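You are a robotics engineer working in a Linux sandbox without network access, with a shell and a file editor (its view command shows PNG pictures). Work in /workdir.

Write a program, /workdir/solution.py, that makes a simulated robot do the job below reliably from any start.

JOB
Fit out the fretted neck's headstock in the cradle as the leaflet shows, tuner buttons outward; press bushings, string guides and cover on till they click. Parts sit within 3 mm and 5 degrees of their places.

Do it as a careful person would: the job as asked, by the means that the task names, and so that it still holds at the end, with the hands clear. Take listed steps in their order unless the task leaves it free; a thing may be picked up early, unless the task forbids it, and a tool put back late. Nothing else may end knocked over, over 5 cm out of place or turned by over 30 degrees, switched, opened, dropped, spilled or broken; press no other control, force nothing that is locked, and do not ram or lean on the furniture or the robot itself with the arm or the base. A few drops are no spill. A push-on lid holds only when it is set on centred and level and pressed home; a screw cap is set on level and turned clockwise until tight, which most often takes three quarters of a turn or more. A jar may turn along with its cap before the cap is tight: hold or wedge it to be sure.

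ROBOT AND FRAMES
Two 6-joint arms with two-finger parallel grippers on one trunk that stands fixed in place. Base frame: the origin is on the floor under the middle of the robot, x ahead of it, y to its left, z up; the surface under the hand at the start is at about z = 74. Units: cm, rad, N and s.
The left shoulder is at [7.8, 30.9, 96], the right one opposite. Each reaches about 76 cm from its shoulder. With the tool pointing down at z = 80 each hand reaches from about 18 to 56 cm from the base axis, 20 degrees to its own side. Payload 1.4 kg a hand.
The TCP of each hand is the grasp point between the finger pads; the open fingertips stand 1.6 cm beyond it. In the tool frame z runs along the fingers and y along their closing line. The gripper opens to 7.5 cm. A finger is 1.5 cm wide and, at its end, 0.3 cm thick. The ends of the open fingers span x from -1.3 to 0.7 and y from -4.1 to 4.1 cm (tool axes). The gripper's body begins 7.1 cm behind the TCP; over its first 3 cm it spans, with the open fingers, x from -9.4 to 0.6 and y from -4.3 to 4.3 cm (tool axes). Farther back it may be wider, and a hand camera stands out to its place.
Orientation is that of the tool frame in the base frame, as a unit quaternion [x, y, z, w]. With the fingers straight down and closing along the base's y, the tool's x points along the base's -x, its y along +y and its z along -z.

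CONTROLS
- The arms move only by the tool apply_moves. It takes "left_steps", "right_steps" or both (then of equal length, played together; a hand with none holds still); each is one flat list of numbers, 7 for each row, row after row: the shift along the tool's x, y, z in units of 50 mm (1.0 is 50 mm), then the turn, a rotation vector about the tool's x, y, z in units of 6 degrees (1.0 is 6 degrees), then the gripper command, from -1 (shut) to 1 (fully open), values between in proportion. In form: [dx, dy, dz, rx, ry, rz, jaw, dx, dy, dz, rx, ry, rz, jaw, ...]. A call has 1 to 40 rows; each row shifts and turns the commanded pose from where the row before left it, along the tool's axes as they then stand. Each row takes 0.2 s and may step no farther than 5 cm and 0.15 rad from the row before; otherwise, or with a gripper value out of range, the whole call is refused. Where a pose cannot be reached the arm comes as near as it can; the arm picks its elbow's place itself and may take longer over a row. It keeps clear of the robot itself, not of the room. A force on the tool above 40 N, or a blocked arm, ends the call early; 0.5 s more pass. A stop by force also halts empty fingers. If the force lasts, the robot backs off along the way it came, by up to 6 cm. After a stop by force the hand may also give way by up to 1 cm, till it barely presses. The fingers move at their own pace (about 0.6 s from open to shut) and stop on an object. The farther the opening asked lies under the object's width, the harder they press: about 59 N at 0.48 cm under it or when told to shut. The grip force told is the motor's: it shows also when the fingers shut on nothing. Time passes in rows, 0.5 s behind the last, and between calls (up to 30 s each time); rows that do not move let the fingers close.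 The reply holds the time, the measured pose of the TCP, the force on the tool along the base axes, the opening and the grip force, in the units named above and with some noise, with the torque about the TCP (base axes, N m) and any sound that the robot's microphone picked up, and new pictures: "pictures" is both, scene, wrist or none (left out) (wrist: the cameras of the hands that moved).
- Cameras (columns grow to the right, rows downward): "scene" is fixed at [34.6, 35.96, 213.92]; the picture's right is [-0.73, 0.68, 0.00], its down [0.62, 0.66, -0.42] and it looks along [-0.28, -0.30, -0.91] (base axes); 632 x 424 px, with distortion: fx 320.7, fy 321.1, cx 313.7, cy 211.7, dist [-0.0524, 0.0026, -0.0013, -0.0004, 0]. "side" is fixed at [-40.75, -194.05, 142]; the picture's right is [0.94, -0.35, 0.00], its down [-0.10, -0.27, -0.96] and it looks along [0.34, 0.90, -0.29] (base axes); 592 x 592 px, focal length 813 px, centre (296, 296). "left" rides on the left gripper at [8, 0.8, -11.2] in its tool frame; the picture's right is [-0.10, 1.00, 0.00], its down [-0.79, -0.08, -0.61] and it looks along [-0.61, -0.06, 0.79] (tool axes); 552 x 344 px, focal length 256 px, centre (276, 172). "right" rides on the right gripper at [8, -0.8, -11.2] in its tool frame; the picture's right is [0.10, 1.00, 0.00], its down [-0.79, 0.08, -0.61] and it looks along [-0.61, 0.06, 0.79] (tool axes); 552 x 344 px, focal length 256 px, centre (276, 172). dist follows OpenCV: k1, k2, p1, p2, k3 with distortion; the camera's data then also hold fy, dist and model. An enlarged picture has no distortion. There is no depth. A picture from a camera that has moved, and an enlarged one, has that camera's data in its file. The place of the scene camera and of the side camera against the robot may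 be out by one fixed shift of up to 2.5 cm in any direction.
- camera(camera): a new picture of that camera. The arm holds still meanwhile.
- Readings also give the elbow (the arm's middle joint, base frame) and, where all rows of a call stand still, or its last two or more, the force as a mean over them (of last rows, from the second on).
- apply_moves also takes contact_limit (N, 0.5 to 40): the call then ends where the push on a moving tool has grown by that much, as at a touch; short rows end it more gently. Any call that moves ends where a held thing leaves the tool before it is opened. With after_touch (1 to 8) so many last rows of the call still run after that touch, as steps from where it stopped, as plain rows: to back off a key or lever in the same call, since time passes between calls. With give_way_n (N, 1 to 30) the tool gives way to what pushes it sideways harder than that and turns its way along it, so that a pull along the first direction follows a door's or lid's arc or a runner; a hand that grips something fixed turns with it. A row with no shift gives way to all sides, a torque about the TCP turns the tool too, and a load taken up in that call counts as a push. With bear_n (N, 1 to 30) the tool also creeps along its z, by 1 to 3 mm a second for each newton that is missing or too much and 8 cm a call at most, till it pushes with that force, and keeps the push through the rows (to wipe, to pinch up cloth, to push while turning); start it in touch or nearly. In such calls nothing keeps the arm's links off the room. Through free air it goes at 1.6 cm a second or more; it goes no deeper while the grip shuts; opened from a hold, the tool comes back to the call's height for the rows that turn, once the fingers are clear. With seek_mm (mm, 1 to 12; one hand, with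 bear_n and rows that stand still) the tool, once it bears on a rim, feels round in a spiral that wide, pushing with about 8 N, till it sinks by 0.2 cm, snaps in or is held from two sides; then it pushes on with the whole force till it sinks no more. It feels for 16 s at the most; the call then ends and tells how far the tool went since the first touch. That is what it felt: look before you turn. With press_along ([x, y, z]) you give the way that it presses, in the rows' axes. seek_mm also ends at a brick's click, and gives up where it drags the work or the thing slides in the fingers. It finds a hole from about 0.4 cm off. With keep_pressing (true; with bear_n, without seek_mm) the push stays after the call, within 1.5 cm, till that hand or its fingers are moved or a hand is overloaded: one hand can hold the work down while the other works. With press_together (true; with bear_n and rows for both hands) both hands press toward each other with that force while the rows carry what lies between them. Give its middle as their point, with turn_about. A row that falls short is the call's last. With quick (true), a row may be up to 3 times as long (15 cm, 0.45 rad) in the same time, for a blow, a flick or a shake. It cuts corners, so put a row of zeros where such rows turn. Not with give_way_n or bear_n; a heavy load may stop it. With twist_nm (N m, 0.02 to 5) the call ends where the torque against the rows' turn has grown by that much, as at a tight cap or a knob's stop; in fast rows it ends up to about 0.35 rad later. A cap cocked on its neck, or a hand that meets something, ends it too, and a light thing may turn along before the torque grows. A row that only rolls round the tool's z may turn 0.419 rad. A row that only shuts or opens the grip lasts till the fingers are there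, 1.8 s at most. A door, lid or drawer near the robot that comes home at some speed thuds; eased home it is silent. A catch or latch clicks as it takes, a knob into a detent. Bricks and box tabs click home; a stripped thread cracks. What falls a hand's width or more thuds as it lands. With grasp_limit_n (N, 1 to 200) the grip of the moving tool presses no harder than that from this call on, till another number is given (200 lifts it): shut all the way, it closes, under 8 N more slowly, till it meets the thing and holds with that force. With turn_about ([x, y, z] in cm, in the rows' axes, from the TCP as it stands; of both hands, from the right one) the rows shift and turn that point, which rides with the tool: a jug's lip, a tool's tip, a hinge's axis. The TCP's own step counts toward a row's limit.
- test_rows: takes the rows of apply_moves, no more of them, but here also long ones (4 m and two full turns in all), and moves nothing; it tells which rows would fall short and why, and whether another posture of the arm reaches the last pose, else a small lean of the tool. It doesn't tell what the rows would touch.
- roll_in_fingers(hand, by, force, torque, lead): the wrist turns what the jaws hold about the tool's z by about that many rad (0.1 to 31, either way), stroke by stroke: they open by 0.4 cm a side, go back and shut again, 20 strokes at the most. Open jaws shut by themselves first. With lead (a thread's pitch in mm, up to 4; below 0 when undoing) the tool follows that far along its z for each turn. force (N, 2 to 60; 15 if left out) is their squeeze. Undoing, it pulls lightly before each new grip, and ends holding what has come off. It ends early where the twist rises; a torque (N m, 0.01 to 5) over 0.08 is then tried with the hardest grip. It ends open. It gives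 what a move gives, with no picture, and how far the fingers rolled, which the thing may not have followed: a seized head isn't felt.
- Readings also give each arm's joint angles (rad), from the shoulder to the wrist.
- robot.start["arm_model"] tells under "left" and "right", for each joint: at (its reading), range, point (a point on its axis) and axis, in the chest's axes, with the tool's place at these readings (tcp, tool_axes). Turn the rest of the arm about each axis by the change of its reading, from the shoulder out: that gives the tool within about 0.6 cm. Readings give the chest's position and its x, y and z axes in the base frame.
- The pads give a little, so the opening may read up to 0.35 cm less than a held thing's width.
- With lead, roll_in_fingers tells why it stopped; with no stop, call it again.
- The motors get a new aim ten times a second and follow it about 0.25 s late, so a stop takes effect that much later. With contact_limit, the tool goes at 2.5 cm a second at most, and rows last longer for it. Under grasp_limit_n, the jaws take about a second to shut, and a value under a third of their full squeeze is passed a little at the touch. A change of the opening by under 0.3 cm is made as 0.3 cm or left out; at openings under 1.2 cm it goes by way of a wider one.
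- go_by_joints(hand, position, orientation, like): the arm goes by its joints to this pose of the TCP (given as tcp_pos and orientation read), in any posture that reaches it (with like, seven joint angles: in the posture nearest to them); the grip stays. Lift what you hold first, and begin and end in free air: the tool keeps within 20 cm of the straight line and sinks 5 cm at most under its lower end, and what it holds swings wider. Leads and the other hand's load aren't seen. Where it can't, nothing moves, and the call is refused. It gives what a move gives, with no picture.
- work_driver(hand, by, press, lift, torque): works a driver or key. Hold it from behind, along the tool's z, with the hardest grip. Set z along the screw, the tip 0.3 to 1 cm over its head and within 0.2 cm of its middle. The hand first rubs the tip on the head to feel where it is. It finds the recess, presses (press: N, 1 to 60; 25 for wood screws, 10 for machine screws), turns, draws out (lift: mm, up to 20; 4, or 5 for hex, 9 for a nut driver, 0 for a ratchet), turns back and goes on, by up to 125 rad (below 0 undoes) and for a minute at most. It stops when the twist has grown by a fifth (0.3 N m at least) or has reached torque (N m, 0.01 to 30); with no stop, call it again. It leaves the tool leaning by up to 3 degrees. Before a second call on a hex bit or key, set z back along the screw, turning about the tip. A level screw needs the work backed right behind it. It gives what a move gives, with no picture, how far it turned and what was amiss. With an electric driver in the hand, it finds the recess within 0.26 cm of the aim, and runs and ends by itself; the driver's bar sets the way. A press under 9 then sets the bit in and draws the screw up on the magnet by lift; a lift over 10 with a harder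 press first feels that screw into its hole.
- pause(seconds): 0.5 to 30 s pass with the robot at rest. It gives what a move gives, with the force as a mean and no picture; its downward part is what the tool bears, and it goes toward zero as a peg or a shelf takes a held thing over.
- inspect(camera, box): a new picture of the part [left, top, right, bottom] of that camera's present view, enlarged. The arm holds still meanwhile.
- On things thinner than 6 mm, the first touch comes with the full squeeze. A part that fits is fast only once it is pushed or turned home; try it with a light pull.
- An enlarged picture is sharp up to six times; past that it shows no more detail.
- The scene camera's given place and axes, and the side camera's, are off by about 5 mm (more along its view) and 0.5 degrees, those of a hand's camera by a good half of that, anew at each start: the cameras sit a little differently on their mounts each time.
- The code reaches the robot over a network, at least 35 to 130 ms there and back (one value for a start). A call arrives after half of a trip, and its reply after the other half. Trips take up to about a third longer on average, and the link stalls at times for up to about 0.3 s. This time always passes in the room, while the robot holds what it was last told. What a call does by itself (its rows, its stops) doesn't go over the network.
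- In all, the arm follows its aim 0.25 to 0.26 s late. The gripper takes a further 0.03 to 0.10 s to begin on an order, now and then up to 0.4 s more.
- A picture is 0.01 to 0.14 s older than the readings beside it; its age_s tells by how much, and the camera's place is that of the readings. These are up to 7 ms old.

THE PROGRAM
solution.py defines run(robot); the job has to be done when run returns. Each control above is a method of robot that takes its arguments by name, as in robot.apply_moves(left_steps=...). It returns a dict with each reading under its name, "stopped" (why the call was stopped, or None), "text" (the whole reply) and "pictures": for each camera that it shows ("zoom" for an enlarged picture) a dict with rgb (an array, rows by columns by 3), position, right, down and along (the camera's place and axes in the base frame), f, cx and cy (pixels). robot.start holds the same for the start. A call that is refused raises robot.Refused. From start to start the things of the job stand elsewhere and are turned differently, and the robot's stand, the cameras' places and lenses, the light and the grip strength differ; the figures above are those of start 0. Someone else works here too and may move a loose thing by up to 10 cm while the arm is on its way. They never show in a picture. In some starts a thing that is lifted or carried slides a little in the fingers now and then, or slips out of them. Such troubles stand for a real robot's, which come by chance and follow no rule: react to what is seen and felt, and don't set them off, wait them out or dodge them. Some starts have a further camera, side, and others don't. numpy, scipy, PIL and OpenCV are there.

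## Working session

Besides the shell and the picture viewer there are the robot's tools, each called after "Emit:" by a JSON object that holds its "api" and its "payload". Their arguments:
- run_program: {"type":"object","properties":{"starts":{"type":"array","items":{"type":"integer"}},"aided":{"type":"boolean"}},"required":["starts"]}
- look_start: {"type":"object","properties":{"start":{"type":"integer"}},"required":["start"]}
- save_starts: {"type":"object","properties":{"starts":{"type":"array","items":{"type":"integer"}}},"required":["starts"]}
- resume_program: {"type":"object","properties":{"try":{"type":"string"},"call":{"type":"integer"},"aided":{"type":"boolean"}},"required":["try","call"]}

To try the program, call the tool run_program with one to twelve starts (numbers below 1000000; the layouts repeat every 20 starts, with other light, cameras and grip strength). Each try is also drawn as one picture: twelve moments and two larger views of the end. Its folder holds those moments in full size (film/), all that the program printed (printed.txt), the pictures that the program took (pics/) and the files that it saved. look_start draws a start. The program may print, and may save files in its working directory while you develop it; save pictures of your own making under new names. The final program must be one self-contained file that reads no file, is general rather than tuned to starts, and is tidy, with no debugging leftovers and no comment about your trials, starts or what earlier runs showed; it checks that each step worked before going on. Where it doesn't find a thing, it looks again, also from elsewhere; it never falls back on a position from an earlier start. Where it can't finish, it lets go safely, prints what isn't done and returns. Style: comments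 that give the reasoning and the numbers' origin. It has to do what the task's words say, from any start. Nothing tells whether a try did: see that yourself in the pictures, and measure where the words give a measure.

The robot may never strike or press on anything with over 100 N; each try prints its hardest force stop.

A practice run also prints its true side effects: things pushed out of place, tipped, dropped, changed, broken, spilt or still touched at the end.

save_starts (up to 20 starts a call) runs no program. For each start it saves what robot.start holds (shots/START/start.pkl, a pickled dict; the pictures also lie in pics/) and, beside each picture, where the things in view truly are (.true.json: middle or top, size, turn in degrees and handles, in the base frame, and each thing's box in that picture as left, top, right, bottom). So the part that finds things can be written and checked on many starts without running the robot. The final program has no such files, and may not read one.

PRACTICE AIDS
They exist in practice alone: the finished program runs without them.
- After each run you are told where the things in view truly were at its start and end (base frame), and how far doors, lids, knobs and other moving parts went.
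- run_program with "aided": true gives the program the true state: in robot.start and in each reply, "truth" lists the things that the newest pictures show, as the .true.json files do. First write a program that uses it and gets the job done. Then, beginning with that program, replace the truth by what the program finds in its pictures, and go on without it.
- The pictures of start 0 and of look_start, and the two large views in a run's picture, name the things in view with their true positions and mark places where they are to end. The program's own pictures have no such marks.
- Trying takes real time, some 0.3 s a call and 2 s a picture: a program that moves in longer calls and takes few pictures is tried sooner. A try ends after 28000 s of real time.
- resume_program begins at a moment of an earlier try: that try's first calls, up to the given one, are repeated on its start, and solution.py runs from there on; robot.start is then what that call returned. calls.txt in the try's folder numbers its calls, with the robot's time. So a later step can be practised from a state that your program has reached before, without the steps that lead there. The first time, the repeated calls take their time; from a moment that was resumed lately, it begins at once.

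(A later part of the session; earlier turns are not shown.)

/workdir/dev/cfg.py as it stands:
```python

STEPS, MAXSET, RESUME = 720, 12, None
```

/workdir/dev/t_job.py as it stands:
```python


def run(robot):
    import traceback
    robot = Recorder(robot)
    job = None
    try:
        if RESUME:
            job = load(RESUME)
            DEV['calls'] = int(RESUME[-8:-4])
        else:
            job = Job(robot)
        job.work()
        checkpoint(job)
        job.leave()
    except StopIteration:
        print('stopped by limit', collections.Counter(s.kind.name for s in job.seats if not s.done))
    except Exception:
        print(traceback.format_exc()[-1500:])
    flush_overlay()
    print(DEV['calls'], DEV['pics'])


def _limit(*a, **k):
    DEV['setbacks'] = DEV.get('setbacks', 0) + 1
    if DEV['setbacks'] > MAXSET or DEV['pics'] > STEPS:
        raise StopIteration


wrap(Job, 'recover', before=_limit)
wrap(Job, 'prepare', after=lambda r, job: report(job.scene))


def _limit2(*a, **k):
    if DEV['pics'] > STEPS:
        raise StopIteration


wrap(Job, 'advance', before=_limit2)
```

```bash
cd /workdir && cat src/7_survey.py; sed -n '/^# .*robot/,$p' src/2_shapes.py | tail -70
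```

```text
def lying(T, sideways, turn):
    """Covariance of a large thing that lies flat on the bench."""
    return doubt(T, np.zeros(3), sideways, 0.03, 0.05 * DEG, turn)


class Survey:
    """Finds the cradle, the neck and the small parts, and finds them again when they have moved."""

    # A third to a half of what a true part of each kind explains at the least.
    LEAST_WORTH = {TUNER: 7.0, BUSHING: 2.5, GUIDE: 0.3, COVER: 4.5, NUT: 4.5}

    def __init__(self, scene):
        self.scene, self.rounds = scene, 0
        self.outlooks = collections.deque([(35, 22), (25, 0), (45, 30), (15, 15), (45, 10), (25, 35)])   # degrees inward and up

    # --- large things

    def locate(self, view, kind, middle, reach, yaws, height=BENCH_Z):
        """The fit of a large thing, sought by the edges round its origin in a square of the bench; or None."""
        back, found = inv(view.arm.camera), []
        screens = [screen for screen in self.scene.screens(view) if screen[0] is not kind.shape]
        steps = np.linspace(-reach, reach, 2 + int(reach / 3))
        for place in np.stack(np.meshgrid(steps, steps), -1).reshape(-1, 2) + middle[:2]:
            for yaw in yaws:
                T = back @ at(*place, height, yaw)
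                origin = view.project(T[:3, 3])
                if not view.inside(origin):
                    continue
                points, normals = view.edges(kind.shape, T, screens)
                near = norm(points, axis=1) < 12
                if near.sum() > 40:
                    cells = int(4 * view.f / T[2, 3] / 2)
                    score = view.votes(view.edge_maps(2), normals[near], view.project(apply(T, points[near])), cells, 2)
                    found.append((score.max() / np.sqrt(near.sum()), at(*on_level(view, origin + peak(score, 2), height), yaw)))
        best = (0.55, None)
        for _, P in sorted(found, key=lambda entry: -entry[0])[:5]:
            fit = Fit(view, kind.shape, back @ P, doubt(P, np.zeros(3), 0.6, 0.8, 3 * DEG, 3 * DEG), screens)
            whole = view.inside(view.project(apply(fit.T, ring(5, 1.5, sides=8)))).all()
            if fit.count > 80 and whole and fit.core > 0.5 and fit.support > best[0]:
                best = (fit.support, fit)
        return best[1]

    def enter(self, view, kind, fit, thing=None):
        """Takes a large thing into the filter: flat on the bench, unless it is found again clearly otherwise."""
        T = view.arm.camera @ fit.T
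        if thing and (T[2, 3] > BENCH_Z + 0.8 or angle(T[:3, 2], UP) > 3 * DEG):
            thing.put(T, doubt(T, np.zeros(3), 5, 3, 10 * DEG, 10 * DEG))
        else:
            T = at(*on_level(view, view.project(fit.T[:3, 3]), BENCH_Z), bearing(T[:, 0]))
            thing = thing or Thing(self.scene.belief, kind, T, np.zeros((6, 6)))
            thing.put(T, lying(T, 5, 10 * DEG))
        self.scene.accept(view, thing, fit)
        return thing

    def find_fixtures(self):
        """Looks from high above, close to the shoulders, where nothing stands in the way."""
        scene = self.scene
        scene.forget()
        for arm in scene.arms:
            scene.travel(arm, raised(scene.ready(arm), 3), within=2)
            for opening in (arm.OPEN, 1.2):
                arm.grip(opening)
                scene.measure(scene.picture(arm, arm.tool[:3, 3], 2.5 + opening / 2.5), Fingers(arm))
        for _ in range(len(self.outlooks)):
            inward, pitch = self.outlooks[0]
            self.outlooks.rotate(-1)
            for arm in scene.arms[::-1]:
                heading = -inward * DEG * np.sign(arm.foot[1])
                place = np.r_[arm.foot[:2], 101] + 24 * np.array([np.cos(heading), np.sin(heading), 0])
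                scene.travel(arm, pose(tool_axes(heading, pitch * DEG), place), within=2)
                view = scene.picture(arm, apply(arm.camera, 30 * UP), 30)
                for thing in scene.things:
                    scene.measure(view, thing)
                # Both lie across the bench before the robot, the neck on the near side.
                if not scene.cradle and (fit := self.locate(view, CRADLE, (50, 2), 18, np.array([84, 90, 96]) * DEG)):
                    scene.cradle = self.enter(view, CRADLE, fit)
                if not scene.neck and (fit := self.locate(view, NECK, (36, -7), 20, np.arange(78, 103, 6) * DEG)):
                    scene.neck = self.enter(view, NECK, fit)
            if scene.cradle and scene.neck:
                return
        raise Setback('the cradle and the neck were not both found')

    def seek(self, kind, T, thing=None):
        """Looks from several sides for a large thing that lies within some 10 cm of this pose; or None."""
        scene, yaws = self.scene, bearing(T[:, 0]) + np.arange(-24, 25, 6) * DEG
        for heading, slope in ((None, 25), (-50 * DEG, 35), (50 * DEG, 35)):
            view = scene.look_at(T[:3, 3], 18, scene.free_arms, 38, slope * DEG, heading)
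            for other in (scene.cradle, scene.neck):
                if other is not thing and other.holder not in scene.arms:
                    scene.measure(view, other)
            for height in (0, 3, 6) if kind is NECK else [0]:           # on the bench, in the cradle, on the posts
                if fit := self.locate(view, kind, T[:3, 3], 11, yaws, BENCH_Z + height):
                    return self.enter(view, kind, fit, thing)
        return None

    def follow_up(self, thing):
        """Makes sure that a large loose thing is where it was, or else finds it again."""
        scene = self.scene
        view = scene.look_at(thing.pose[:3, 3], 11, scene.free_arms, 32, 25 * DEG)
        scene.measure(view, scene.cradle)
        fit = scene.fit(view, thing)
        if fit.support > 0.6 and fit.core > 0.5 and fit.surprise < 5:
            scene.accept(view, thing, fit)
        elif self.seek(thing.kind, thing.pose, thing):
            for turn in (-50 * DEG, 50 * DEG):
                view = scene.look_at(thing.pose[:3, 3], 11, scene.free_arms, 32, 45 * DEG, turn)
                for other in (scene.cradle, thing):
                    scene.measure(view, other)

    def calibrate(self):
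        """Each arm looks at the large things in several postures, which shows its errors."""
        scene, proofs = self.scene, 0
        for arm in scene.arms[::-1]:
            scene.park(scene.other(arm))
            for thing, slope, turn in ((scene.cradle, 35, 0), (scene.neck, 10, 0), (scene.neck, 50, 50),
                                       (scene.cradle, 50, -50), (scene.cradle, 45, 50)):
                point = thing.T[:3, 3] + UP
                with contextlib.suppress(Setback):
                    view = scene.look_at(point, 9, [arm], 30, slope * DEG, bearing(point - arm.foot) + turn * DEG)
                    for other in scene.things:
                        scene.measure(view, other)
                    proofs += thing is scene.cradle and scene.fit(view, thing).core > 0.5
            if not proofs:
                raise Setback('the cradle is not where it seemed')
        scene.block = self.seek(BLOCK, scene.cradle.T @ at(BLOCK_X, BLOCK_Y, 0), scene.block)

    # --- small parts

    def take_in(self, view, point):
        """The part that a close picture shows at this point, entered in the filter; or None."""
        scene = self.scene
        for thing in scene.things:
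            if norm(thing.place - point) < thing.shape.radius + 6:
                scene.measure(view, thing)
        found = Evidence(scene, view).identify(point)
        if not found:
            return None
        worth, kind, T, fit, level = found
        if worth < self.LEAST_WORTH[kind] or fit.support < 1.45 * kind.support or scene.shown(view, kind.shape, T) < 0.55:
            return None
        part = scene.add(kind, T, doubt(T, kind.balance, 2, *((0.04, 1.5 * DEG) if level else (0.3, 12 * DEG)), 30 * DEG))
        scene.accept(view, part, fit)
        return part

    def confirm(self, arm, part, closely=False):
        """Measures a part between the fingers that are about to take it, and makes sure that it is still there."""
        scene, point = self.scene, part.place
        if part is scene.neck:                        # its sides look the same all along: the other hand checks the headstock
            views = [scene.watching(scene.other(arm), apply(part.pose, UP), 9), scene.picture(arm, point, 8)]
        else:
            views = [scene.picture(arm, point, 4.5 if closely else max(2.6, part.shape.radius + 0.5))]
        if closely:
            part.loosen(doubt(part.T, part.kind.balance, 0.15, 0.02, 0.3 * DEG, 2 * DEG / part.shape.radius))
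        for view in views:
            for thing in [Fingers(view.arm)] + scene.things:
                if thing is not part and norm(apply(thing.pose, thing.shape.middle) - point) < thing.shape.radius + 6:
                    scene.measure(view, thing)
            there = scene.measure(view, part)
            if closely and part is not scene.neck:
                evidence = Evidence(scene, view, part)
                other = evidence.identify(point)
                there = there and not (other and other[0] > 1.15 * evidence.trial(part.kind, part.pose)[0] + 1)
            if not there:
                scene.lose(part)
                raise Setback(f'the {part.kind.name} is not where it was', point)

    def sound(self, seat, part, views):
        """Tries a part at each height in its seat, and where it was last seen.  Takes the best fit and returns its support."""
        scene, left = self.scene, inv(seat.base.pose) @ part.pose
        rests = [raised(seat.T, height) for height in np.linspace(0, seat.travel, 2 + int(seat.travel / 0.3))]
        tries = [(T, 0.06, 1.5 * DEG, 0) for T in rests] + [(left, 0.1, 2 * DEG, 0), (left, 0.25, 10 * DEG, 0.06)]
        best = (-np.inf,)
        for T, sideways, tilt, handicap in tries[:1] if seat.clicked else tries:
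            covariance = doubt(T, np.zeros(3), sideways, 0.12, *np.array([tilt, max(tilt, 3 * DEG)]) * min(1, 10 / part.shape.radius))
            part.put(T, covariance, seat.base)
            fits = [scene.fit(view, part) for view in views]
            support = sum(fit.support * fit.count for fit in fits) / max(sum(fit.count for fit in fits), 30)
            if support - handicap > best[0]:
                best = (support - handicap, T, covariance)
        part.put(*best[1:], seat.base)
        if best[0] > part.kind.support:
            for view in views:
                scene.measure(view, part)
        return best[0]

    def scan(self, view):
        """Forgets the loose parts that a picture does not bear out, and looks closely at all that it leaves unexplained."""
        scene = self.scene
        for thing in scene.things:
            loose = thing in scene.parts and thing.holder is None
            if scene.measure(view, thing) is False and loose and scene.shown(view, thing.shape, thing.pose, thing) > 0.7:
                scene.lose(thing)
        tried = []
        while len(tried) < 14:
            spots = [p for p in Evidence(scene, view).spots() if sum(norm(p - q) < 1.2 for q in tried) < 2]
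            if not spots:
                return
            tried.append(spots[0])
            if not self.take_in(scene.picture(view.arm, spots[0], 4.5), spots[0]):
                tried.append(spots[0])

    def tiles(self):
        """Middles of patches that cover the open part of the bench, in a winding order."""
        xs, ys = np.linspace(BENCH_X[1] - 7, -15, 5), np.linspace(BENCH_Y[0] + 6, BENCH_Y[1] - 5, 3)
        grid = [(x, y, 0) for i, x in enumerate(xs) for y in ys[::(-1) ** i] if x > -8 or y > 0]
        return apply(self.scene.cradle.T, grid)

    def search(self, done):
        """Scans patch after patch until done() holds; each round looks from another side."""
        scene = self.scene
        heading, slope = [(None, 22), (70 * DEG, 35), (-70 * DEG, 35), (None, 5)][self.rounds % 4]
        for point in self.tiles():
            if done():
                return True
            with contextlib.suppress(Setback):
                self.scan(scene.look_at(point, 8, scene.free_arms, 34, slope * DEG, heading))
        self.rounds += 1
        return done()
# The robot's own platform and mast in the base frame, and how far it keeps the middles of the gripper's
# body and of the camera from them.
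TRUNK = Shape(map(Solid, [box((-14, 13), (-44, 44), (80, 89.5)), box((-8, 3), (-5, 5), (89, 150))]))
TRUNK_SHY, TRUNK_GAPS = [(-2, 0, -9), (8, 0, -12)], np.array([9.7, 6.0])
```

```bash
cd /workdir && cat src/1_maths.py; sed -n '/^FINGER\|^TIP_\|^GRIPPER\|^HAND_BODY/,+3p' src/2_shapes.py | head -60; tail -40 src/2_shapes.py; cat dev/hooks.py dev/hooks2.py dev/t_job.py dev/cfg.py 2>/dev/null | head -220
```

```text
"""Fit out a guitar headstock: machine heads, neck, bushings, string guides, cover and nut.

The fits leave about half a millimetre, while the arms' readings are out by a centimetre.  So the
program keeps a model of the bench, fits it to the edges in the hand cameras' pictures, and learns
the arms' errors along with the places of the things in one Kalman filter.  One hand works; the
other watches from the side, which gives the depth that a single camera lacks.

Units are cm, rad and N.  Poses are 4 x 4 matrices; a twist is (shift, rotation vector).
"""
import collections
import contextlib
import functools
import itertools
import re

import cv2
import numpy as np
from scipy.spatial import ConvexHull, cKDTree
from scipy.spatial.transform import Rotation

DEG = np.pi / 180
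X, Y, UP = np.eye(3)
norm = np.linalg.norm


class Setback(Exception):
    """A step did not work; it can be tried again after a fresh look, at the given place if there is one."""

    def __init__(self, reason, place=None):
        super().__init__(reason)
        self.place = place


class Halt(Exception):
    """An arm has met something, or has lost its load."""


# ------------------------------------------------------------------------------------ poses

def rot(vector):
    return cv2.Rodrigues(np.asarray(vector, float))[0]


def unrot(R):
    return cv2.Rodrigues(R)[0].ravel()


def pose(R, p):
    T = np.eye(4)
    T[:3, :3], T[:3, 3] = R, p
    return T


def at(x, y, z, yaw=0.0):
    return pose(rot([0, 0, yaw]), [x, y, z])


def twist(x):
    return pose(rot(x[3:]), x[:3])


def untwist(T):
    return np.concatenate([T[:3, 3], unrot(T[:3, :3])])


def inv(T):
    return pose(T[:3, :3].T, -T[:3, :3].T @ T[:3, 3])


def difference(A, B):
    """Shift and turn from A to B, along the axes of the frame they are given in."""
    return np.r_[B[:3, 3] - A[:3, 3], unrot(B[:3, :3] @ A[:3, :3].T)]


def apply(T, points):
    return np.asarray(points, float) @ T[:3, :3].T + T[:3, 3]


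def raised(T, height):
    return pose(T[:3, :3], T[:3, 3] + height * UP)


def adjoint(T):
    """Matrix that carries a twist from the frame T into T's parent frame."""
    x, y, z = T[:3, 3]
    A = np.zeros((6, 6))
    A[:3, :3] = A[3:, 3:] = T[:3, :3]
    A[:3, 3:] = np.array([[0, -z, y], [z, 0, -x], [-y, x, 0]]) @ T[:3, :3]
    return A


def unit(v):
    return v / max(norm(v), 1e-9)


def angle(a, b):
    return np.arccos(np.clip(unit(a) @ unit(b), -1, 1))


def bearing(v):
    return np.arctan2(v[1], v[0])


def swing(a, b):
    """Shortest rotation that takes direction a to direction b."""
    axis = np.cross(a, b)
    if norm(axis) < 1e-6:
        axis = np.cross(a, [1, 0, 0] if abs(unit(a)[0]) < 0.9 else [0, 1, 0])
    return rot(unit(axis) * angle(a, b))


def tool_axes(yaw, pitch):
    """Fingers down, leaning by pitch toward the heading yaw; the camera trails behind them."""
    return rot([0, 0, yaw]) @ rot([0, -pitch, 0]) @ np.diag([-1.0, 1.0, -1.0])

FINGER = [(1.6, -0.4, 0.62, -0.02, 0.286), (-1.16, -2.9, 0.65, 0.07, 0.763), (-3.5, -5.05, 0.66, 0.23, 1.73),
          (-4.6, -9.2, 0.66, 0.25, 2.2), (-7.1, -9.4, 0.66, 0.3, 3.2)]
TIP_Z, TIP_BACK, TIP_FRONT = FINGER[0][:3]

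FINGERS = {side: finger_shape(side) for side in (-1, 1)}
# The gripper's body, its motor and the camera on its stalk, each 0.6 cm larger than it is.
HAND_BODY = Shape(map(Solid, [box((-10, 1.2), span(0, 5.6), (-10.7, -6.6)), box((-8.2, -0.6), span(0, 3.8), (-18, -10)),
                              box((-1, 10.6), span(0, 2.6), (-14.5, -9.6))]))
GRIPPER = Shape(HAND_BODY.solids[:1])
# What stands round the cradle, in its frame, each 1 cm larger than it is: the window sill that
# overhangs the heel end, the leaflet on its stand, and the wall.
ROOM = Shape(map(Solid, [box((-75, -17.8), (-30, -6.2), (18.5, 25.5)),

NUT_HALF_X, NUT_HALF_Y, NUT_TOP, GROOVE_STEP = 0.3, 2.15, 1.11, 0.7


def nut_shape():
    xs, ys = span(0, NUT_HALF_X), span(0, NUT_HALF_Y)
    grooves = [line([(x, i * GROOVE_STEP + side * 0.05, NUT_TOP) for x in xs]) for i in np.arange(6) - 2.5 for side in (-1, 1)]
    return Shape([Solid(box(xs, ys, (0, NUT_TOP)), 'pale')], [loop(oblong(xs, ys, NUT_TOP))] + grooves)


# A finger's cross-sections from the tip back: tool z, x of the back and front edges, and y of the
# inner and outer faces, counted from half the opening.
FINGER = [(1.6, -0.4, 0.62, -0.02, 0.286), (-1.16, -2.9, 0.65, 0.07, 0.763), (-3.5, -5.05, 0.66, 0.23, 1.73),
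          (-4.6, -9.2, 0.66, 0.25, 2.2), (-7.1, -9.4, 0.66, 0.3, 3.2)]
TIP_Z, TIP_BACK, TIP_FRONT = FINGER[0][:3]


def finger_shape(side):
    """One finger; its creases are the edges that outline it in its own hand's camera."""
    cuts = np.array([oblong((back, front), (side * inner, side * outer), z) for z, back, front, inner, outer in FINGER])
    creases = [line(cuts[0, :3]), line(cuts[:3, 0]), line(cuts[:3, 2])]
    return Shape([Solid(cuts[i:i + 2].reshape(-1, 3)) for i in range(len(cuts) - 1)], creases)


FINGERS = {side: finger_shape(side) for side in (-1, 1)}
# The gripper's body, its motor and the camera on its stalk, each 0.6 cm larger than it is.
HAND_BODY = Shape(map(Solid, [box((-10, 1.2), span(0, 5.6), (-10.7, -6.6)), box((-8.2, -0.6), span(0, 3.8), (-18, -10)),
                              box((-1, 10.6), span(0, 2.6), (-14.5, -9.6))]))
GRIPPER = Shape(HAND_BODY.solids[:1])
# What stands round the cradle, in its frame, each 1 cm larger than it is: the window sill that
# overhangs the heel end, the leaflet on its stand, and the wall.
ROOM = Shape(map(Solid, [box((-75, -17.8), (-30, -6.2), (18.5, 25.5)),
                         np.vstack([oblong((-14.5, 30), (-30, -10), 0), oblong((-14.5, 30), (-30, -20), 30)]),
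                         box((-75, 50), (-40, -24.5), (0, 60))]))
BENCH_X, BENCH_Y = (-62.0, 33.0), (-10.8, 25.8)       # the part of the top that is open from above
# The robot's own platform and mast in the base frame, and how far it keeps the middles of the gripper's
# body and of the camera from them.
TRUNK = Shape(map(Solid, [box((-14, 13), (-44, 44), (80, 89.5)), box((-8, 3), (-5, 5), (89, 150))]))
TRUNK_SHY, TRUNK_GAPS = [(-2, 0, -9), (8, 0, -12)], np.array([9.7, 6.0])



# ======================================================================= development hooks
import os, pickle, time, io, sys
SHARED = {k: v for k, v in list(globals().items()) if isinstance(v, (Shape, Kind))}
SHARED.update({k + '.shape': v.shape for k, v in list(SHARED.items()) if isinstance(v, Kind)})
DEV = dict(calls=0, pics=0, truth={}, t0=time.process_time(), view=None, img=None, robot=None)


class _P(pickle.Pickler):
    def persistent_id(self, o):
        if isinstance(o, (Shape, Kind)):
            for k, v in SHARED.items():
                if v is o:
                    return k
        if type(o).__name__ in ('Recorder', 'FakeRobot'):
            return 'robot'
        if isinstance(o, type) and o.__module__ == __name__:
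            return 'class:' + o.__name__
        if isinstance(o, View):
            return 'none'


class _U(pickle.Unpickler):
    def persistent_load(self, k):
        if k == 'none':
            return None
        if k.startswith('class:'):
            return globals()[k[6:]]
        return DEV['robot'] if k == 'robot' else SHARED[k]


def dump(o, name):
    with open(name, 'wb') as f:
        _P(f).dump(o)


def load(name):
    with open(name, 'rb') as f:
        return _U(f).load()


def log(*a):
    print('[c%d p%d cpu%.0f]' % (DEV['calls'], DEV['pics'], time.process_time() - DEV['t0']), *a, flush=True, file=DEV.get('file') or sys.stdout)


class Recorder:
    def __init__(self, robot):
        self._r, self.start, self.Refused = robot, robot.start, robot.Refused
        DEV['robot'] = self
        os.makedirs('snap', exist_ok=True)
        os.makedirs('ov', exist_ok=True)
        self._f = open('replies.pkl', 'wb')
        DEV['file'] = open('log.txt', 'w')
        np.set_printoptions(precision=3, suppress=True, linewidth=170)

    def __getattr__(self, name):
        def call(**kw):
            r = getattr(self._r, name)(**kw)
            DEV['calls'] += 1
            DEV['reply'] = r
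            pickle.dump((DEV['calls'], name, kw, {k: v for k, v in r.items() if k != 'pictures'}), self._f)
            self._f.flush()
            if r.get('stopped'):
                log('STOPPED', r['stopped'])
            if name != 'test_rows':
                odd = [l for l in r['text'].split('\n') if not l.startswith(('left_', 'right_', 'chest', 'time_s')) and 'joints allow' not in l and 'of its own' not in l and l.strip()]
                if odd:
                    log('TEXT', ' / '.join(odd)[:300])
            return r
        return call


def draw(img, view, shape, T, screens=(), colour=(255, 0, 255), step=3.0):
    P, N = view.edges(shape, T, screens, step)
    k = img.shape[1] / view.size[0]
    for u in (view.project(apply(T, P)) + 0.5) * k - 0.5:
        cv2.circle(img, tuple(int(round(c * 16)) for c in u), 8, colour, -1, cv2.LINE_AA, 4)


def canvas(view, k=2):
    return cv2.resize(np.clip(view.rgb, 0, 255).astype(np.uint8), None, fx=k, fy=k, interpolation=cv2.INTER_CUBIC)


def flush_overlay():
    if DEV['img'] is not None and os.path.isdir('ov'):
        cv2.imwrite('ov/%03d.jpg' % DEV['pics'], DEV['img'][..., ::-1], [1, 88])
    DEV['img'] = None


_picture, _accept = Scene.picture, Scene.accept


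def picture_hook(self, arm, *a, **k):
    flush_overlay()
    view = _picture(self, arm, *a, **k)
    DEV['pics'] += 1
    r = DEV.get('reply', {})
    if 'pictures' in r and os.path.isdir('snap'):
        pic = list(r['pictures'].values())[0]
        dump(dict(scene=self, arm=arm, picture=pic, truth=r.get('truth'), call=DEV['calls']), 'snap/%03d.pkl' % DEV['pics'])
    DEV['view'], DEV['img'], DEV['line'] = view, canvas(view), 0
    return view


def note(view, text):
    if view is DEV['view'] and DEV['img'] is not None:
        DEV['line'] += 1
        cv2.putText(DEV['img'], text, (4, 18 * DEV['line']), 0, 0.55, (255, 255, 0), 1, cv2.LINE_AA)


def accept_hook(self, view, thing, fit):
    if view is DEV['view'] and DEV['img'] is not None:
        draw(DEV['img'], view, fit.shape, fit.T, fit.screens, step=5)
        name = thing.kind.name if hasattr(thing, 'kind') else 'fingers'
        note(view, '%s s%.2f n%d z%.1f' % (name, fit.support, fit.count, fit.surprise))
    return _accept(self, view, thing, fit)


Scene.picture, Scene.accept = picture_hook, accept_hook


_take_in, _identify = Survey.take_in, Evidence.identify


def identify_hook(self, point, *a):
    r = _identify(self, point, *a)
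    DEV['found'] = r
    return r


def take_in_hook(self, view, point):
    part = _take_in(self, view, point)
    r = DEV['found']
    text = 'nothing' if not r else '%s w%.1f s%.2f tilt%.0f lev%d shown%.2f' % (r[1].name, r[0], r[3].support, np.arccos((view.arm.camera @ r[3].T)[2, 2]) / DEG, r[4], self.scene.shown(view, r[1].shape, r[2], part))
    log('take_in', point.round(1), 'TAKEN' if part else 'refused', text)
    note(view, text)
    if r and not part and DEV['img'] is not None:
        draw(DEV['img'], view, r[3].shape, r[3].T, r[3].screens, (255, 0, 0), 5)
    return part


Survey.take_in, Evidence.identify = take_in_hook, identify_hook


def report(S):
    for t in S.things:
        log(t.kind.name, t.pose[:3, 3], 'yaw %.1f tilt %.1f' % (bearing(t.pose[:, 0]) / DEG, np.arccos(min(t.pose[2, 2], 1)) / DEG), 'sd', np.sqrt(np.diag(S.belief.P)[t.slot]) * [1, 1, 1, 57, 57, 57])
    for a in S.arms:
        log(a.side, 'zero', a.errors[a.ZERO] / DEG, 'mount', a.errors[a.MOUNT] * [1, 1, 1, 57, 57, 57])


# ======================================================================= handling hooks
def wrap(cls, name, before=None, after=None):
    inner = getattr(cls, name)

    def outer(self, *a, **k):
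        if before:
            before(self, *a, **k)
        r = inner(self, *a, **k)
        if after:
            after(r, self, *a, **k)
        return r
    setattr(cls, name, outer)


def tool_text(T):
    return '%s lean%.0f' % (T[:3, 3].round(2), np.arccos(-T[2, 2]) / DEG)


def miss_text(seat, part):
    T = inv(seat.pose) @ part.pose
    s, h, t, u = seat.miss(part)
    A = adjoint(inv(part.pose)) @ (part.sensitivity() - seat.base.sensitivity())
    sd = np.sqrt(np.diag(A @ part.belief.P @ A.T))
    return 'xy %s h %.3f tilt %.1f turn %.1f sd %s' % ((seat.pose[:3, :3] @ T[:3, 3])[:2].round(3), h, t / DEG, u / DEG, (sd * [1, 1, 1, 57, 57, 57]).round(3))


def truth_near(point, name=None):
    t = DEV.get('reply', {}).get('truth')
    t = t['things'] if isinstance(t, dict) else (t or [])
    t = [x for x in t if name is None or name in x['name']]
    if not t:
        return ''
    x = min(t, key=lambda x: norm(np.array(x['centre']) - point))
    return 'TRUTH %s %s yaw %s tilt %s' % (x['name'], x['centre'], x.get('yaw'), x.get('tilt'))


wrap(Planner, 'plan', after=lambda w, s, *a: log('PLAN', w.part.kind.name, w.part.place.round(1), w.arm.side, 'cost %.1f hold %d yaw %.0f pitch %.0f open %.1f' % (
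    w.cost, w.part.kind.holds.index(w.hold) if w.hold in w.part.kind.holds else -1, w.yaw / DEG, w.pitch / DEG, w.opening), 'seat' if w.goal[0] else 'STOPOVER', w.goal[1][:3, 3].round(1)))
wrap(Survey, 'confirm', after=lambda r, s, arm, part, closely=False: log('  confirm', part.place.round(2), 'in tool', apply(inv(arm.tool), part.place).round(2), truth_near(part.place)))
wrap(Arm, 'grip', after=lambda r, s, o, **k: log('  grip', s.side, '%.2f -> %.2f' % (o, s.width)))
wrap(Hands, 'check_held', after=lambda r, s, arm, view=None: view is None and log('  held', apply(arm.held.T, arm.held.hold.point).round(2), 'tilt %.1f' % (angle(arm.held.pose[:3, 2], UP) / DEG)))
wrap(Hands, 'observe', after=lambda r, s, w, seat: log('  observe', miss_text(seat, w.held), truth_near(w.held.place)))
wrap(Survey, 'sound', after=lambda r, s, seat, part, views: log('  sound', seat.kind.name, seat.T[:2, 3].round(1), '%.2f' % r, miss_text(seat, part), truth_near(part.place)))
wrap(Job, 'review', before=lambda s, kind: log('REVIEW', kind and kind.name), after=lambda r, s, kind: log('  seats', ''.join('D' if x.done else 'w' if x.part else '-' for x in s.seats)))
wrap(Survey, 'follow_up', after=lambda r, s, t: log('  follow_up', t.kind.name, t.pose[:3, 3].round(2)))
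wrap(Halt, '__init__', before=lambda s, *a: log('HALT', *a))
_measure = Scene.measure


def measure_hook(self, view, thing):
    r = _measure(self, view, thing)
    if r is False:
        f = self.fit(view, thing)
        note(view, 'FAILED %s s%.2f n%d z%.1f' % (thing.kind.name, f.support, f.count, f.surprise))
        if view is DEV['view'] and DEV['img'] is not None:
            draw(DEV['img'], view, f.shape, f.T, f.screens, (255, 0, 0), 5)
        if thing.holder:
            log('      failed', thing.kind.name, view.arm.side, 's%.2f n%d z%.1f' % (f.support, f.count, f.surprise))
    return r


Scene.measure = measure_hook
wrap(Hands, 'watch', after=lambda r, s, w, *a, **k: log('  watch from', s.scene.other(w).camera[:3, 3].round(1), 'worker eye', w.camera[:3, 3].round(1), tool_text(w.tool)))
wrap(Hands, 'let_go', before=lambda s, arm, base=None: log('  let go'))
wrap(Hands, 'press', before=lambda s, seat, f: log('PRESS', seat.kind.name), after=lambda r, s, seat, f: log('  pressed', r.side, seat.clicked))
wrap(Hands, 'insert', before=lambda s, arm, seat, goal: log('INSERT', seat.kind.name, seat.T[:3, 3].round(1)))
wrap(Job, 'check', after=lambda r, s, seat: log('CHECK', seat.kind.name, 'done' if seat.done else 'not yet'))
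wrap(Job, 'recover', before=lambda s, place, kind: log('RECOVER', place))
```

```bash
cd /workdir && cat src/3_vision.py
```

```text
# ----------------------------------------------------------------------------------- vision

FINISHES = ['gold', 'pale', 'steel']


def peak(score, cell):
    """The shift in pixels at which a map of votes is highest."""
    return cell * (np.array(np.unravel_index(score.argmax(), score.shape)[::-1]) - len(score) // 2)


class View:
    """One picture, prepared for finding edges.  Poses here are in the camera's frame."""

    def __init__(self, picture):
        self.rgb = np.asarray(picture['rgb'], np.float32)
        self.f, self.centre = picture['f'], np.array([picture['cx'], picture['cy']]) - 0.5
        self.size = np.array(self.rgb.shape[1::-1])
        # Edges in brightness and in two colour differences, relative to the local brightness, so
        # that exposure and colour cast hardly matter.
        red, green, blue = cv2.split(cv2.GaussianBlur(self.rgb, (0, 0), 0.8))
        light = (red + green + blue) / 3
        scale = 1 / (cv2.GaussianBlur(light, (0, 0), 6) + 25)
        self.tensor = 0
        for layer in (light, 2 * (red - green), 1.5 * (green - blue)):
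            gx, gy = (cv2.Sobel(layer, -1, i, 1 - i, scale=1 / 8) * scale for i in (1, 0))
            self.tensor = self.tensor + cv2.merge([gx * gx, gx * gy, gy * gy])
        # Grain sets the strength below which an edge counts for little.
        grain = np.sqrt(np.median((self.tensor[::4, ::4, 0] + self.tensor[::4, ::4, 2])))
        self.soft = max(0.025, 2.5 * grain)
        self.coarse = {}

    def project(self, points):
        return points[..., :2] / np.maximum(points[..., 2:], 0.1) * self.f + self.centre

    def inside(self, pixels, border=4):
        return ((pixels >= border) & (pixels < self.size - border)).all(-1)

    def fill(self, mask, corners, value):
        """Paints the outline of a convex body, as far as it lies before the camera."""
        front, behind = corners[corners[:, 2] > 1], corners[corners[:, 2] <= 1][:, None]
        cuts = behind + (front - behind) * (1 - behind[..., 2:]) / (front[:, 2:] - behind[..., 2:])
        if len(front):
            pixels = self.project(np.vstack([front, cuts.reshape(-1, 3)]))
            cv2.fillConvexPoly(mask, cv2.convexHull(pixels.round().astype(np.int32)), value)

    def edges(self, shape, T, screens=(), step=4.0):
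        """Visible points on a shape's edges (in its own frame), and their normals in the picture.

        Each screen is a shape, its pose and a margin."""
        corners = apply(T, shape.corners)
        flat = self.project(corners)
        pairs, first = [shape.creases], shape.creases.size
        for solid in shape.solids:
            last = first + len(solid.corners)
            if solid.finish and corners[first:last, 2].min() > 2:
                hull = first + cv2.convexHull(flat[first:last].astype(np.float32), returnPoints=False)[:, 0]
                pairs.append(np.c_[hull, np.roll(hull, -1)])
            first = last
        pairs = np.concatenate(pairs)
        pairs = pairs[corners[pairs, 2].max(1) > 2.5]
        ends, depth = shape.corners[pairs], corners[pairs, 2]
        for i in (0, 1):                              # cut off what runs on behind the camera
            part = np.clip((2 - depth[:, i]) / np.maximum(depth[:, 1 - i] - depth[:, i], 1e-9), 0, 1)
            ends[:, i] += part[:, None] * (ends[:, 1 - i] - ends[:, i])
            depth[:, i] = np.maximum(depth[:, i], 2)
        run = np.diff(self.project(apply(T, ends)), axis=1)[:, 0]
        length = np.maximum(norm(run, axis=1), 1e-6)
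        total = np.r_[0, np.cumsum(length)]
        along = np.arange(step / 2, total[-1], step)
        k = np.searchsorted(total, along) - 1
        part = (along - total[k]) / length[k]
        part = part * depth[k, 0] / (part * depth[k, 0] + (1 - part) * depth[k, 1])
        points = ends[k, 0] + part[:, None] * (ends[k, 1] - ends[k, 0])
        seen = np.flatnonzero(self.inside(self.project(apply(T, points))))
        for other, pose_other, margin in [(shape, T, -0.015), *screens]:
            back = inv(pose_other)
            local = apply(back @ T, points[seen])
            for solid in other.solids:
                clear = ~solid.hides(local, back[:3, 3], margin)
                seen, local = seen[clear], local[clear]
        points, k = points[seen], k[seen]
        pixels, normals = self.project(apply(T, points)), np.c_[run[k, 1], -run[k, 0]] / length[k, None]
        # Edges that run together in the picture count once.
        i, j = cKDTree(pixels).query_pairs(np.hypot(1.5, 0.55 * step), output_type='ndarray').T
        same = (abs((normals[i] * normals[j]).sum(1)) > 0.85) & (abs(((pixels[i] - pixels[j]) * normals[i]).sum(1)) < 1.5)
        return np.delete(points, j[same], 0), np.delete(normals, j[same], 0)

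    def search(self, pixels, normals, reach):
        """How far along its normal each point has a like edge, and how clear that edge is (0 to 1)."""
        t = np.arange(-np.ceil(2 * reach + 2), np.ceil(2 * reach + 2) + 0.1, 0.5)
        probes = (pixels[:, None] + t[:, None] * normals[:, None]).astype(np.float32)
        g = cv2.remap(self.tensor, probes[..., 0], probes[..., 1], cv2.INTER_LINEAR)
        nx, ny = normals[:, :1], normals[:, 1:]
        e = np.sqrt(np.maximum((g[..., 0] - g[..., 2]) * (nx * nx - ny * ny) + 4 * g[..., 1] * nx * ny, 0))
        worth = np.zeros_like(e)
        worth[:, 1:-1] = (e[:, 1:-1] >= e[:, :-2]) & (e[:, 1:-1] > e[:, 2:])
        worth *= e / (e + self.soft) * np.exp(-0.5 * (t / reach) ** 2)
        i, k = np.arange(len(e)), np.clip(worth.argmax(1), 2, len(t) - 3)
        a, b, c = e[i, k - 2], e[i, k], e[i, k + 2]
        vertex = np.clip(0.5 * (a - c) / np.minimum(a - 2 * b + c, -1e-6), -0.5, 0.5)
        return t[k] + vertex, (worth[i, k] > 0) * b * b / (b * b + self.soft ** 2)

    def edge_maps(self, cell):
        """Coarse maps of the edges in each of eight directions, less their local mean."""
        if cell not in self.coarse:
            maps = []
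            for a in np.arange(8) * np.pi / 4:
                e = np.maximum(self.tensor @ np.float32([np.cos(a), 2 * np.sin(a), -np.cos(a)]), 0)
                e = cv2.dilate(e / (e + (1.5 * self.soft) ** 2), np.ones((cell | 1, cell | 1), np.uint8))
                e = self.shrink(e, cell)
                maps.append(e - 0.7 * cv2.blur(e, (15, 15)))
            self.coarse[cell] = np.array(maps)
        return self.coarse[cell]

    def votes(self, maps, layers, pixels, cells, cell):
        """For each shift of up to so many cells, the sum of the maps at the points.

        Each point reads one layer, which is given by its number or, for edge maps, by a normal."""
        if layers.ndim == 2:
            layers = np.round(bearing(layers.T) * 8 / np.pi).astype(int) % 8
        spots = ((pixels + 0.5) // cell).astype(int)
        low = spots.min(0) - cells
        window = self.crop(maps, low, spots.max(0) + cells + 1)
        shifts = np.lib.stride_tricks.sliding_window_view(window, (2 * cells + 1,) * 2, (1, 2))
        x, y = (spots - cells - low).T
        return shifts[layers, y, x].sum(0)

    def surface(self, shape, T, step):
        """A grid of pixels on a shape, and the finish that shows at each."""
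        corners = self.project(apply(T, shape.corners))
        low = corners.min(0)
        labels = np.zeros(((corners.max(0) - low) / step + 2).astype(int)[::-1], np.uint8)
        for solid in sorted(shape.solids, key=lambda solid: -norm(apply(T, solid.middle))):
            hull = cv2.convexHull(((self.project(apply(T, solid.corners)) - low) / step).astype(np.float32))
            inner = hull.mean(0) + (hull - hull.mean(0)) * 0.85
            cv2.fillConvexPoly(labels, (16 * inner).astype(np.int32), 1 + FINISHES.index(solid.finish), shift=4)
        y, x = np.nonzero(labels)
        return low + step * np.c_[x, y], labels[y, x] - 1

    def shrink(self, image, cell):
        w, h = self.size // cell
        return cv2.resize(image[:h * cell, :w * cell], (int(w), int(h)), interpolation=cv2.INTER_AREA)

    @staticmethod
    def crop(maps, low, high):
        """The part of the maps between two corners (x, y), filled up with zeros."""
        out = np.zeros((len(maps), high[1] - low[1], high[0] - low[0]), np.float32)
        (x0, y0), (x1, y1) = np.maximum(low, 0), np.minimum(high, maps.shape[:0:-1])
        if x1 > x0 and y1 > y0:
            out[:, y0 - low[1]:y1 - low[1], x0 - low[0]:x1 - low[0]] = maps[:, y0:y1, x0:x1]
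        return out

    def motion(self, T, points):
        """Pixels of the points, and how they move under a twist of the shape (n x 2 x 6)."""
        seen = apply(T, points)
        slope = np.zeros((len(seen), 2, 3))
        slope[:, 0, 0] = slope[:, 1, 1] = self.f / seen[:, 2]
        slope[:, :, 2] = -self.f * seen[:, :2] / seen[:, 2:] ** 2
        slope = slope @ T[:3, :3]
        return self.project(seen), np.concatenate([slope, np.cross(points[:, None], slope)], 2)


class Fit:
    """A shape brought onto a picture's edges, from an expected pose with a covariance of its twist."""

    def __init__(self, view, shape, expected, covariance, screens=()):
        self.view, self.shape, self.screens = view, shape, screens
        self.expected, self.covariance = expected, covariance
        self.T, self.support, self.core, self.count = expected, 0.0, 0.0, 0
        points, normals = view.edges(shape, expected, screens)
        if len(points) < 12:
            return
        self.slack = self.model_error(points)
        self.covariance = covariance + self.slack
        J = view.motion(expected, points)[1]
        spread = np.sqrt(np.einsum('nij,jk,nik->n', J, self.covariance, J).mean())
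        reaches = [2.5, 2, 1.5, 1.2, 1.2]
        if spread > 2.5:
            cell = int(np.clip(spread / 7, 2, 6))
            self.T = self.sweep(points, normals, J, spread, cell)
            reaches = [2 * cell, 1.5 * cell, 1.5 * cell, cell + 1, 3] + reaches
        self.settle(reaches)

    def model_error(self, points):
        """Covariance for what no number of edge points averages out: shading, blur, size errors.

        A third of a pixel plus 0.1 mm sideways; turn and distance follow from that over the extent."""
        middle = points.mean(0)
        extent = max(np.sqrt(((points - middle) ** 2).sum(1).mean()), 0.3)
        eye = inv(self.expected)[:3, 3]
        distance = norm(middle - eye)
        blur = 0.01 + 0.3 * distance / self.view.f
        A = adjoint(pose(swing(UP, middle - eye), middle))
        self.ray = A[:, 2]
        sigma = np.array([0.7, 0.7, distance / extent, 1.5 / extent, 1.5 / extent, 1 / extent]) * blur
        return (A * sigma ** 2) @ A.T

    def sweep(self, points, normals, J, spread, cell):
        """Best shift of the whole outline, tried for the likeliest changes of its form."""
        values, vectors = np.linalg.eigh(self.covariance)
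        root = vectors * np.sqrt(np.maximum(values, 0))
        mean = J.mean(0) @ root
        _, sizes, modes = np.linalg.svd(((J @ root) - mean).reshape(-1, 6) / np.sqrt(len(J)), full_matrices=False)
        grids = [np.linspace(-2.2, 2.2, 2 * n + 1) if n else [0.0]
                 for n in np.minimum((1.2 * sizes[:3] / cell).astype(int), [4, 2, 1])]
        cells = int(min(3 * spread, 100) / cell) + 1
        shifts = np.stack(np.meshgrid(*[np.arange(-cells, cells + 1) * cell] * 2), -1)
        stiffness = np.linalg.inv(mean @ mean.T + cell ** 2 * np.eye(2))
        odds = np.einsum('...i,ij,...j', shifts, stiffness, shifts)
        best = (-np.inf, None)
        for amounts in np.stack(np.meshgrid(*grids), -1).reshape(-1, 3):
            moved = (J @ root - mean) @ (amounts @ modes[:3])
            pixels = self.view.project(apply(self.expected, points)) + moved
            score = self.view.votes(self.view.edge_maps(cell), normals, pixels, cells, cell) / len(points)
            score -= 0.004 * (odds + amounts @ amounts)
            if score.max() > best[0]:
                best = (score.max(), moved + shifts.reshape(-1, 2)[score.argmax()])
        goal, T = self.view.project(apply(self.expected, points)) + best[1], self.expected
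        for _ in range(3):
            pixels, J = self.view.motion(T, points)
            J = J.reshape(-1, 6)
            T = self.step(T, J.T @ J * 0.1, J.T @ (goal - pixels).ravel() * 0.1)
        return T

    def step(self, T, information, pull):
        x = untwist(inv(self.expected) @ T)
        gain = np.linalg.solve(np.eye(6) + self.covariance @ information, self.covariance)
        return self.expected @ twist(gain @ (pull + information @ x))

    def settle(self, reaches):
        for i, reach in enumerate(reaches):
            if i in (0, len(reaches) - 4):
                points, normals = self.view.edges(self.shape, self.T, self.screens)
                if len(points) < 12:
                    return
            pixels, J = self.view.motion(self.T, points)
            offset, clear = self.view.search(pixels, normals, reach)
            J = np.einsum('ni,nij->nj', normals, J)
            weight = clear / (1 + (offset / (0.7 * reach)) ** 2) ** 2
            self.information, self.pull = J.T @ (J * weight[:, None]), J.T @ (weight * offset)
            if i < len(reaches) - 1:
                self.T = self.step(self.T, self.information, self.pull)
        self.pixels, self.match = np.clip(pixels, 0, self.view.size - 1), clear * np.exp(-0.5 * (offset / 1.1) ** 2)
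        self.count, self.support = len(points), self.match.mean()
        # Long straight edges match anywhere along them: only the edges round a large thing's origin prove it.
        near = norm(points[:, :2], axis=1) < 6
        self.core = self.match[near].sum() / max(near.sum(), 30)
        x = untwist(inv(self.expected) @ self.T)
        self.surprise = np.sqrt(x @ np.linalg.solve(self.covariance, x))
```

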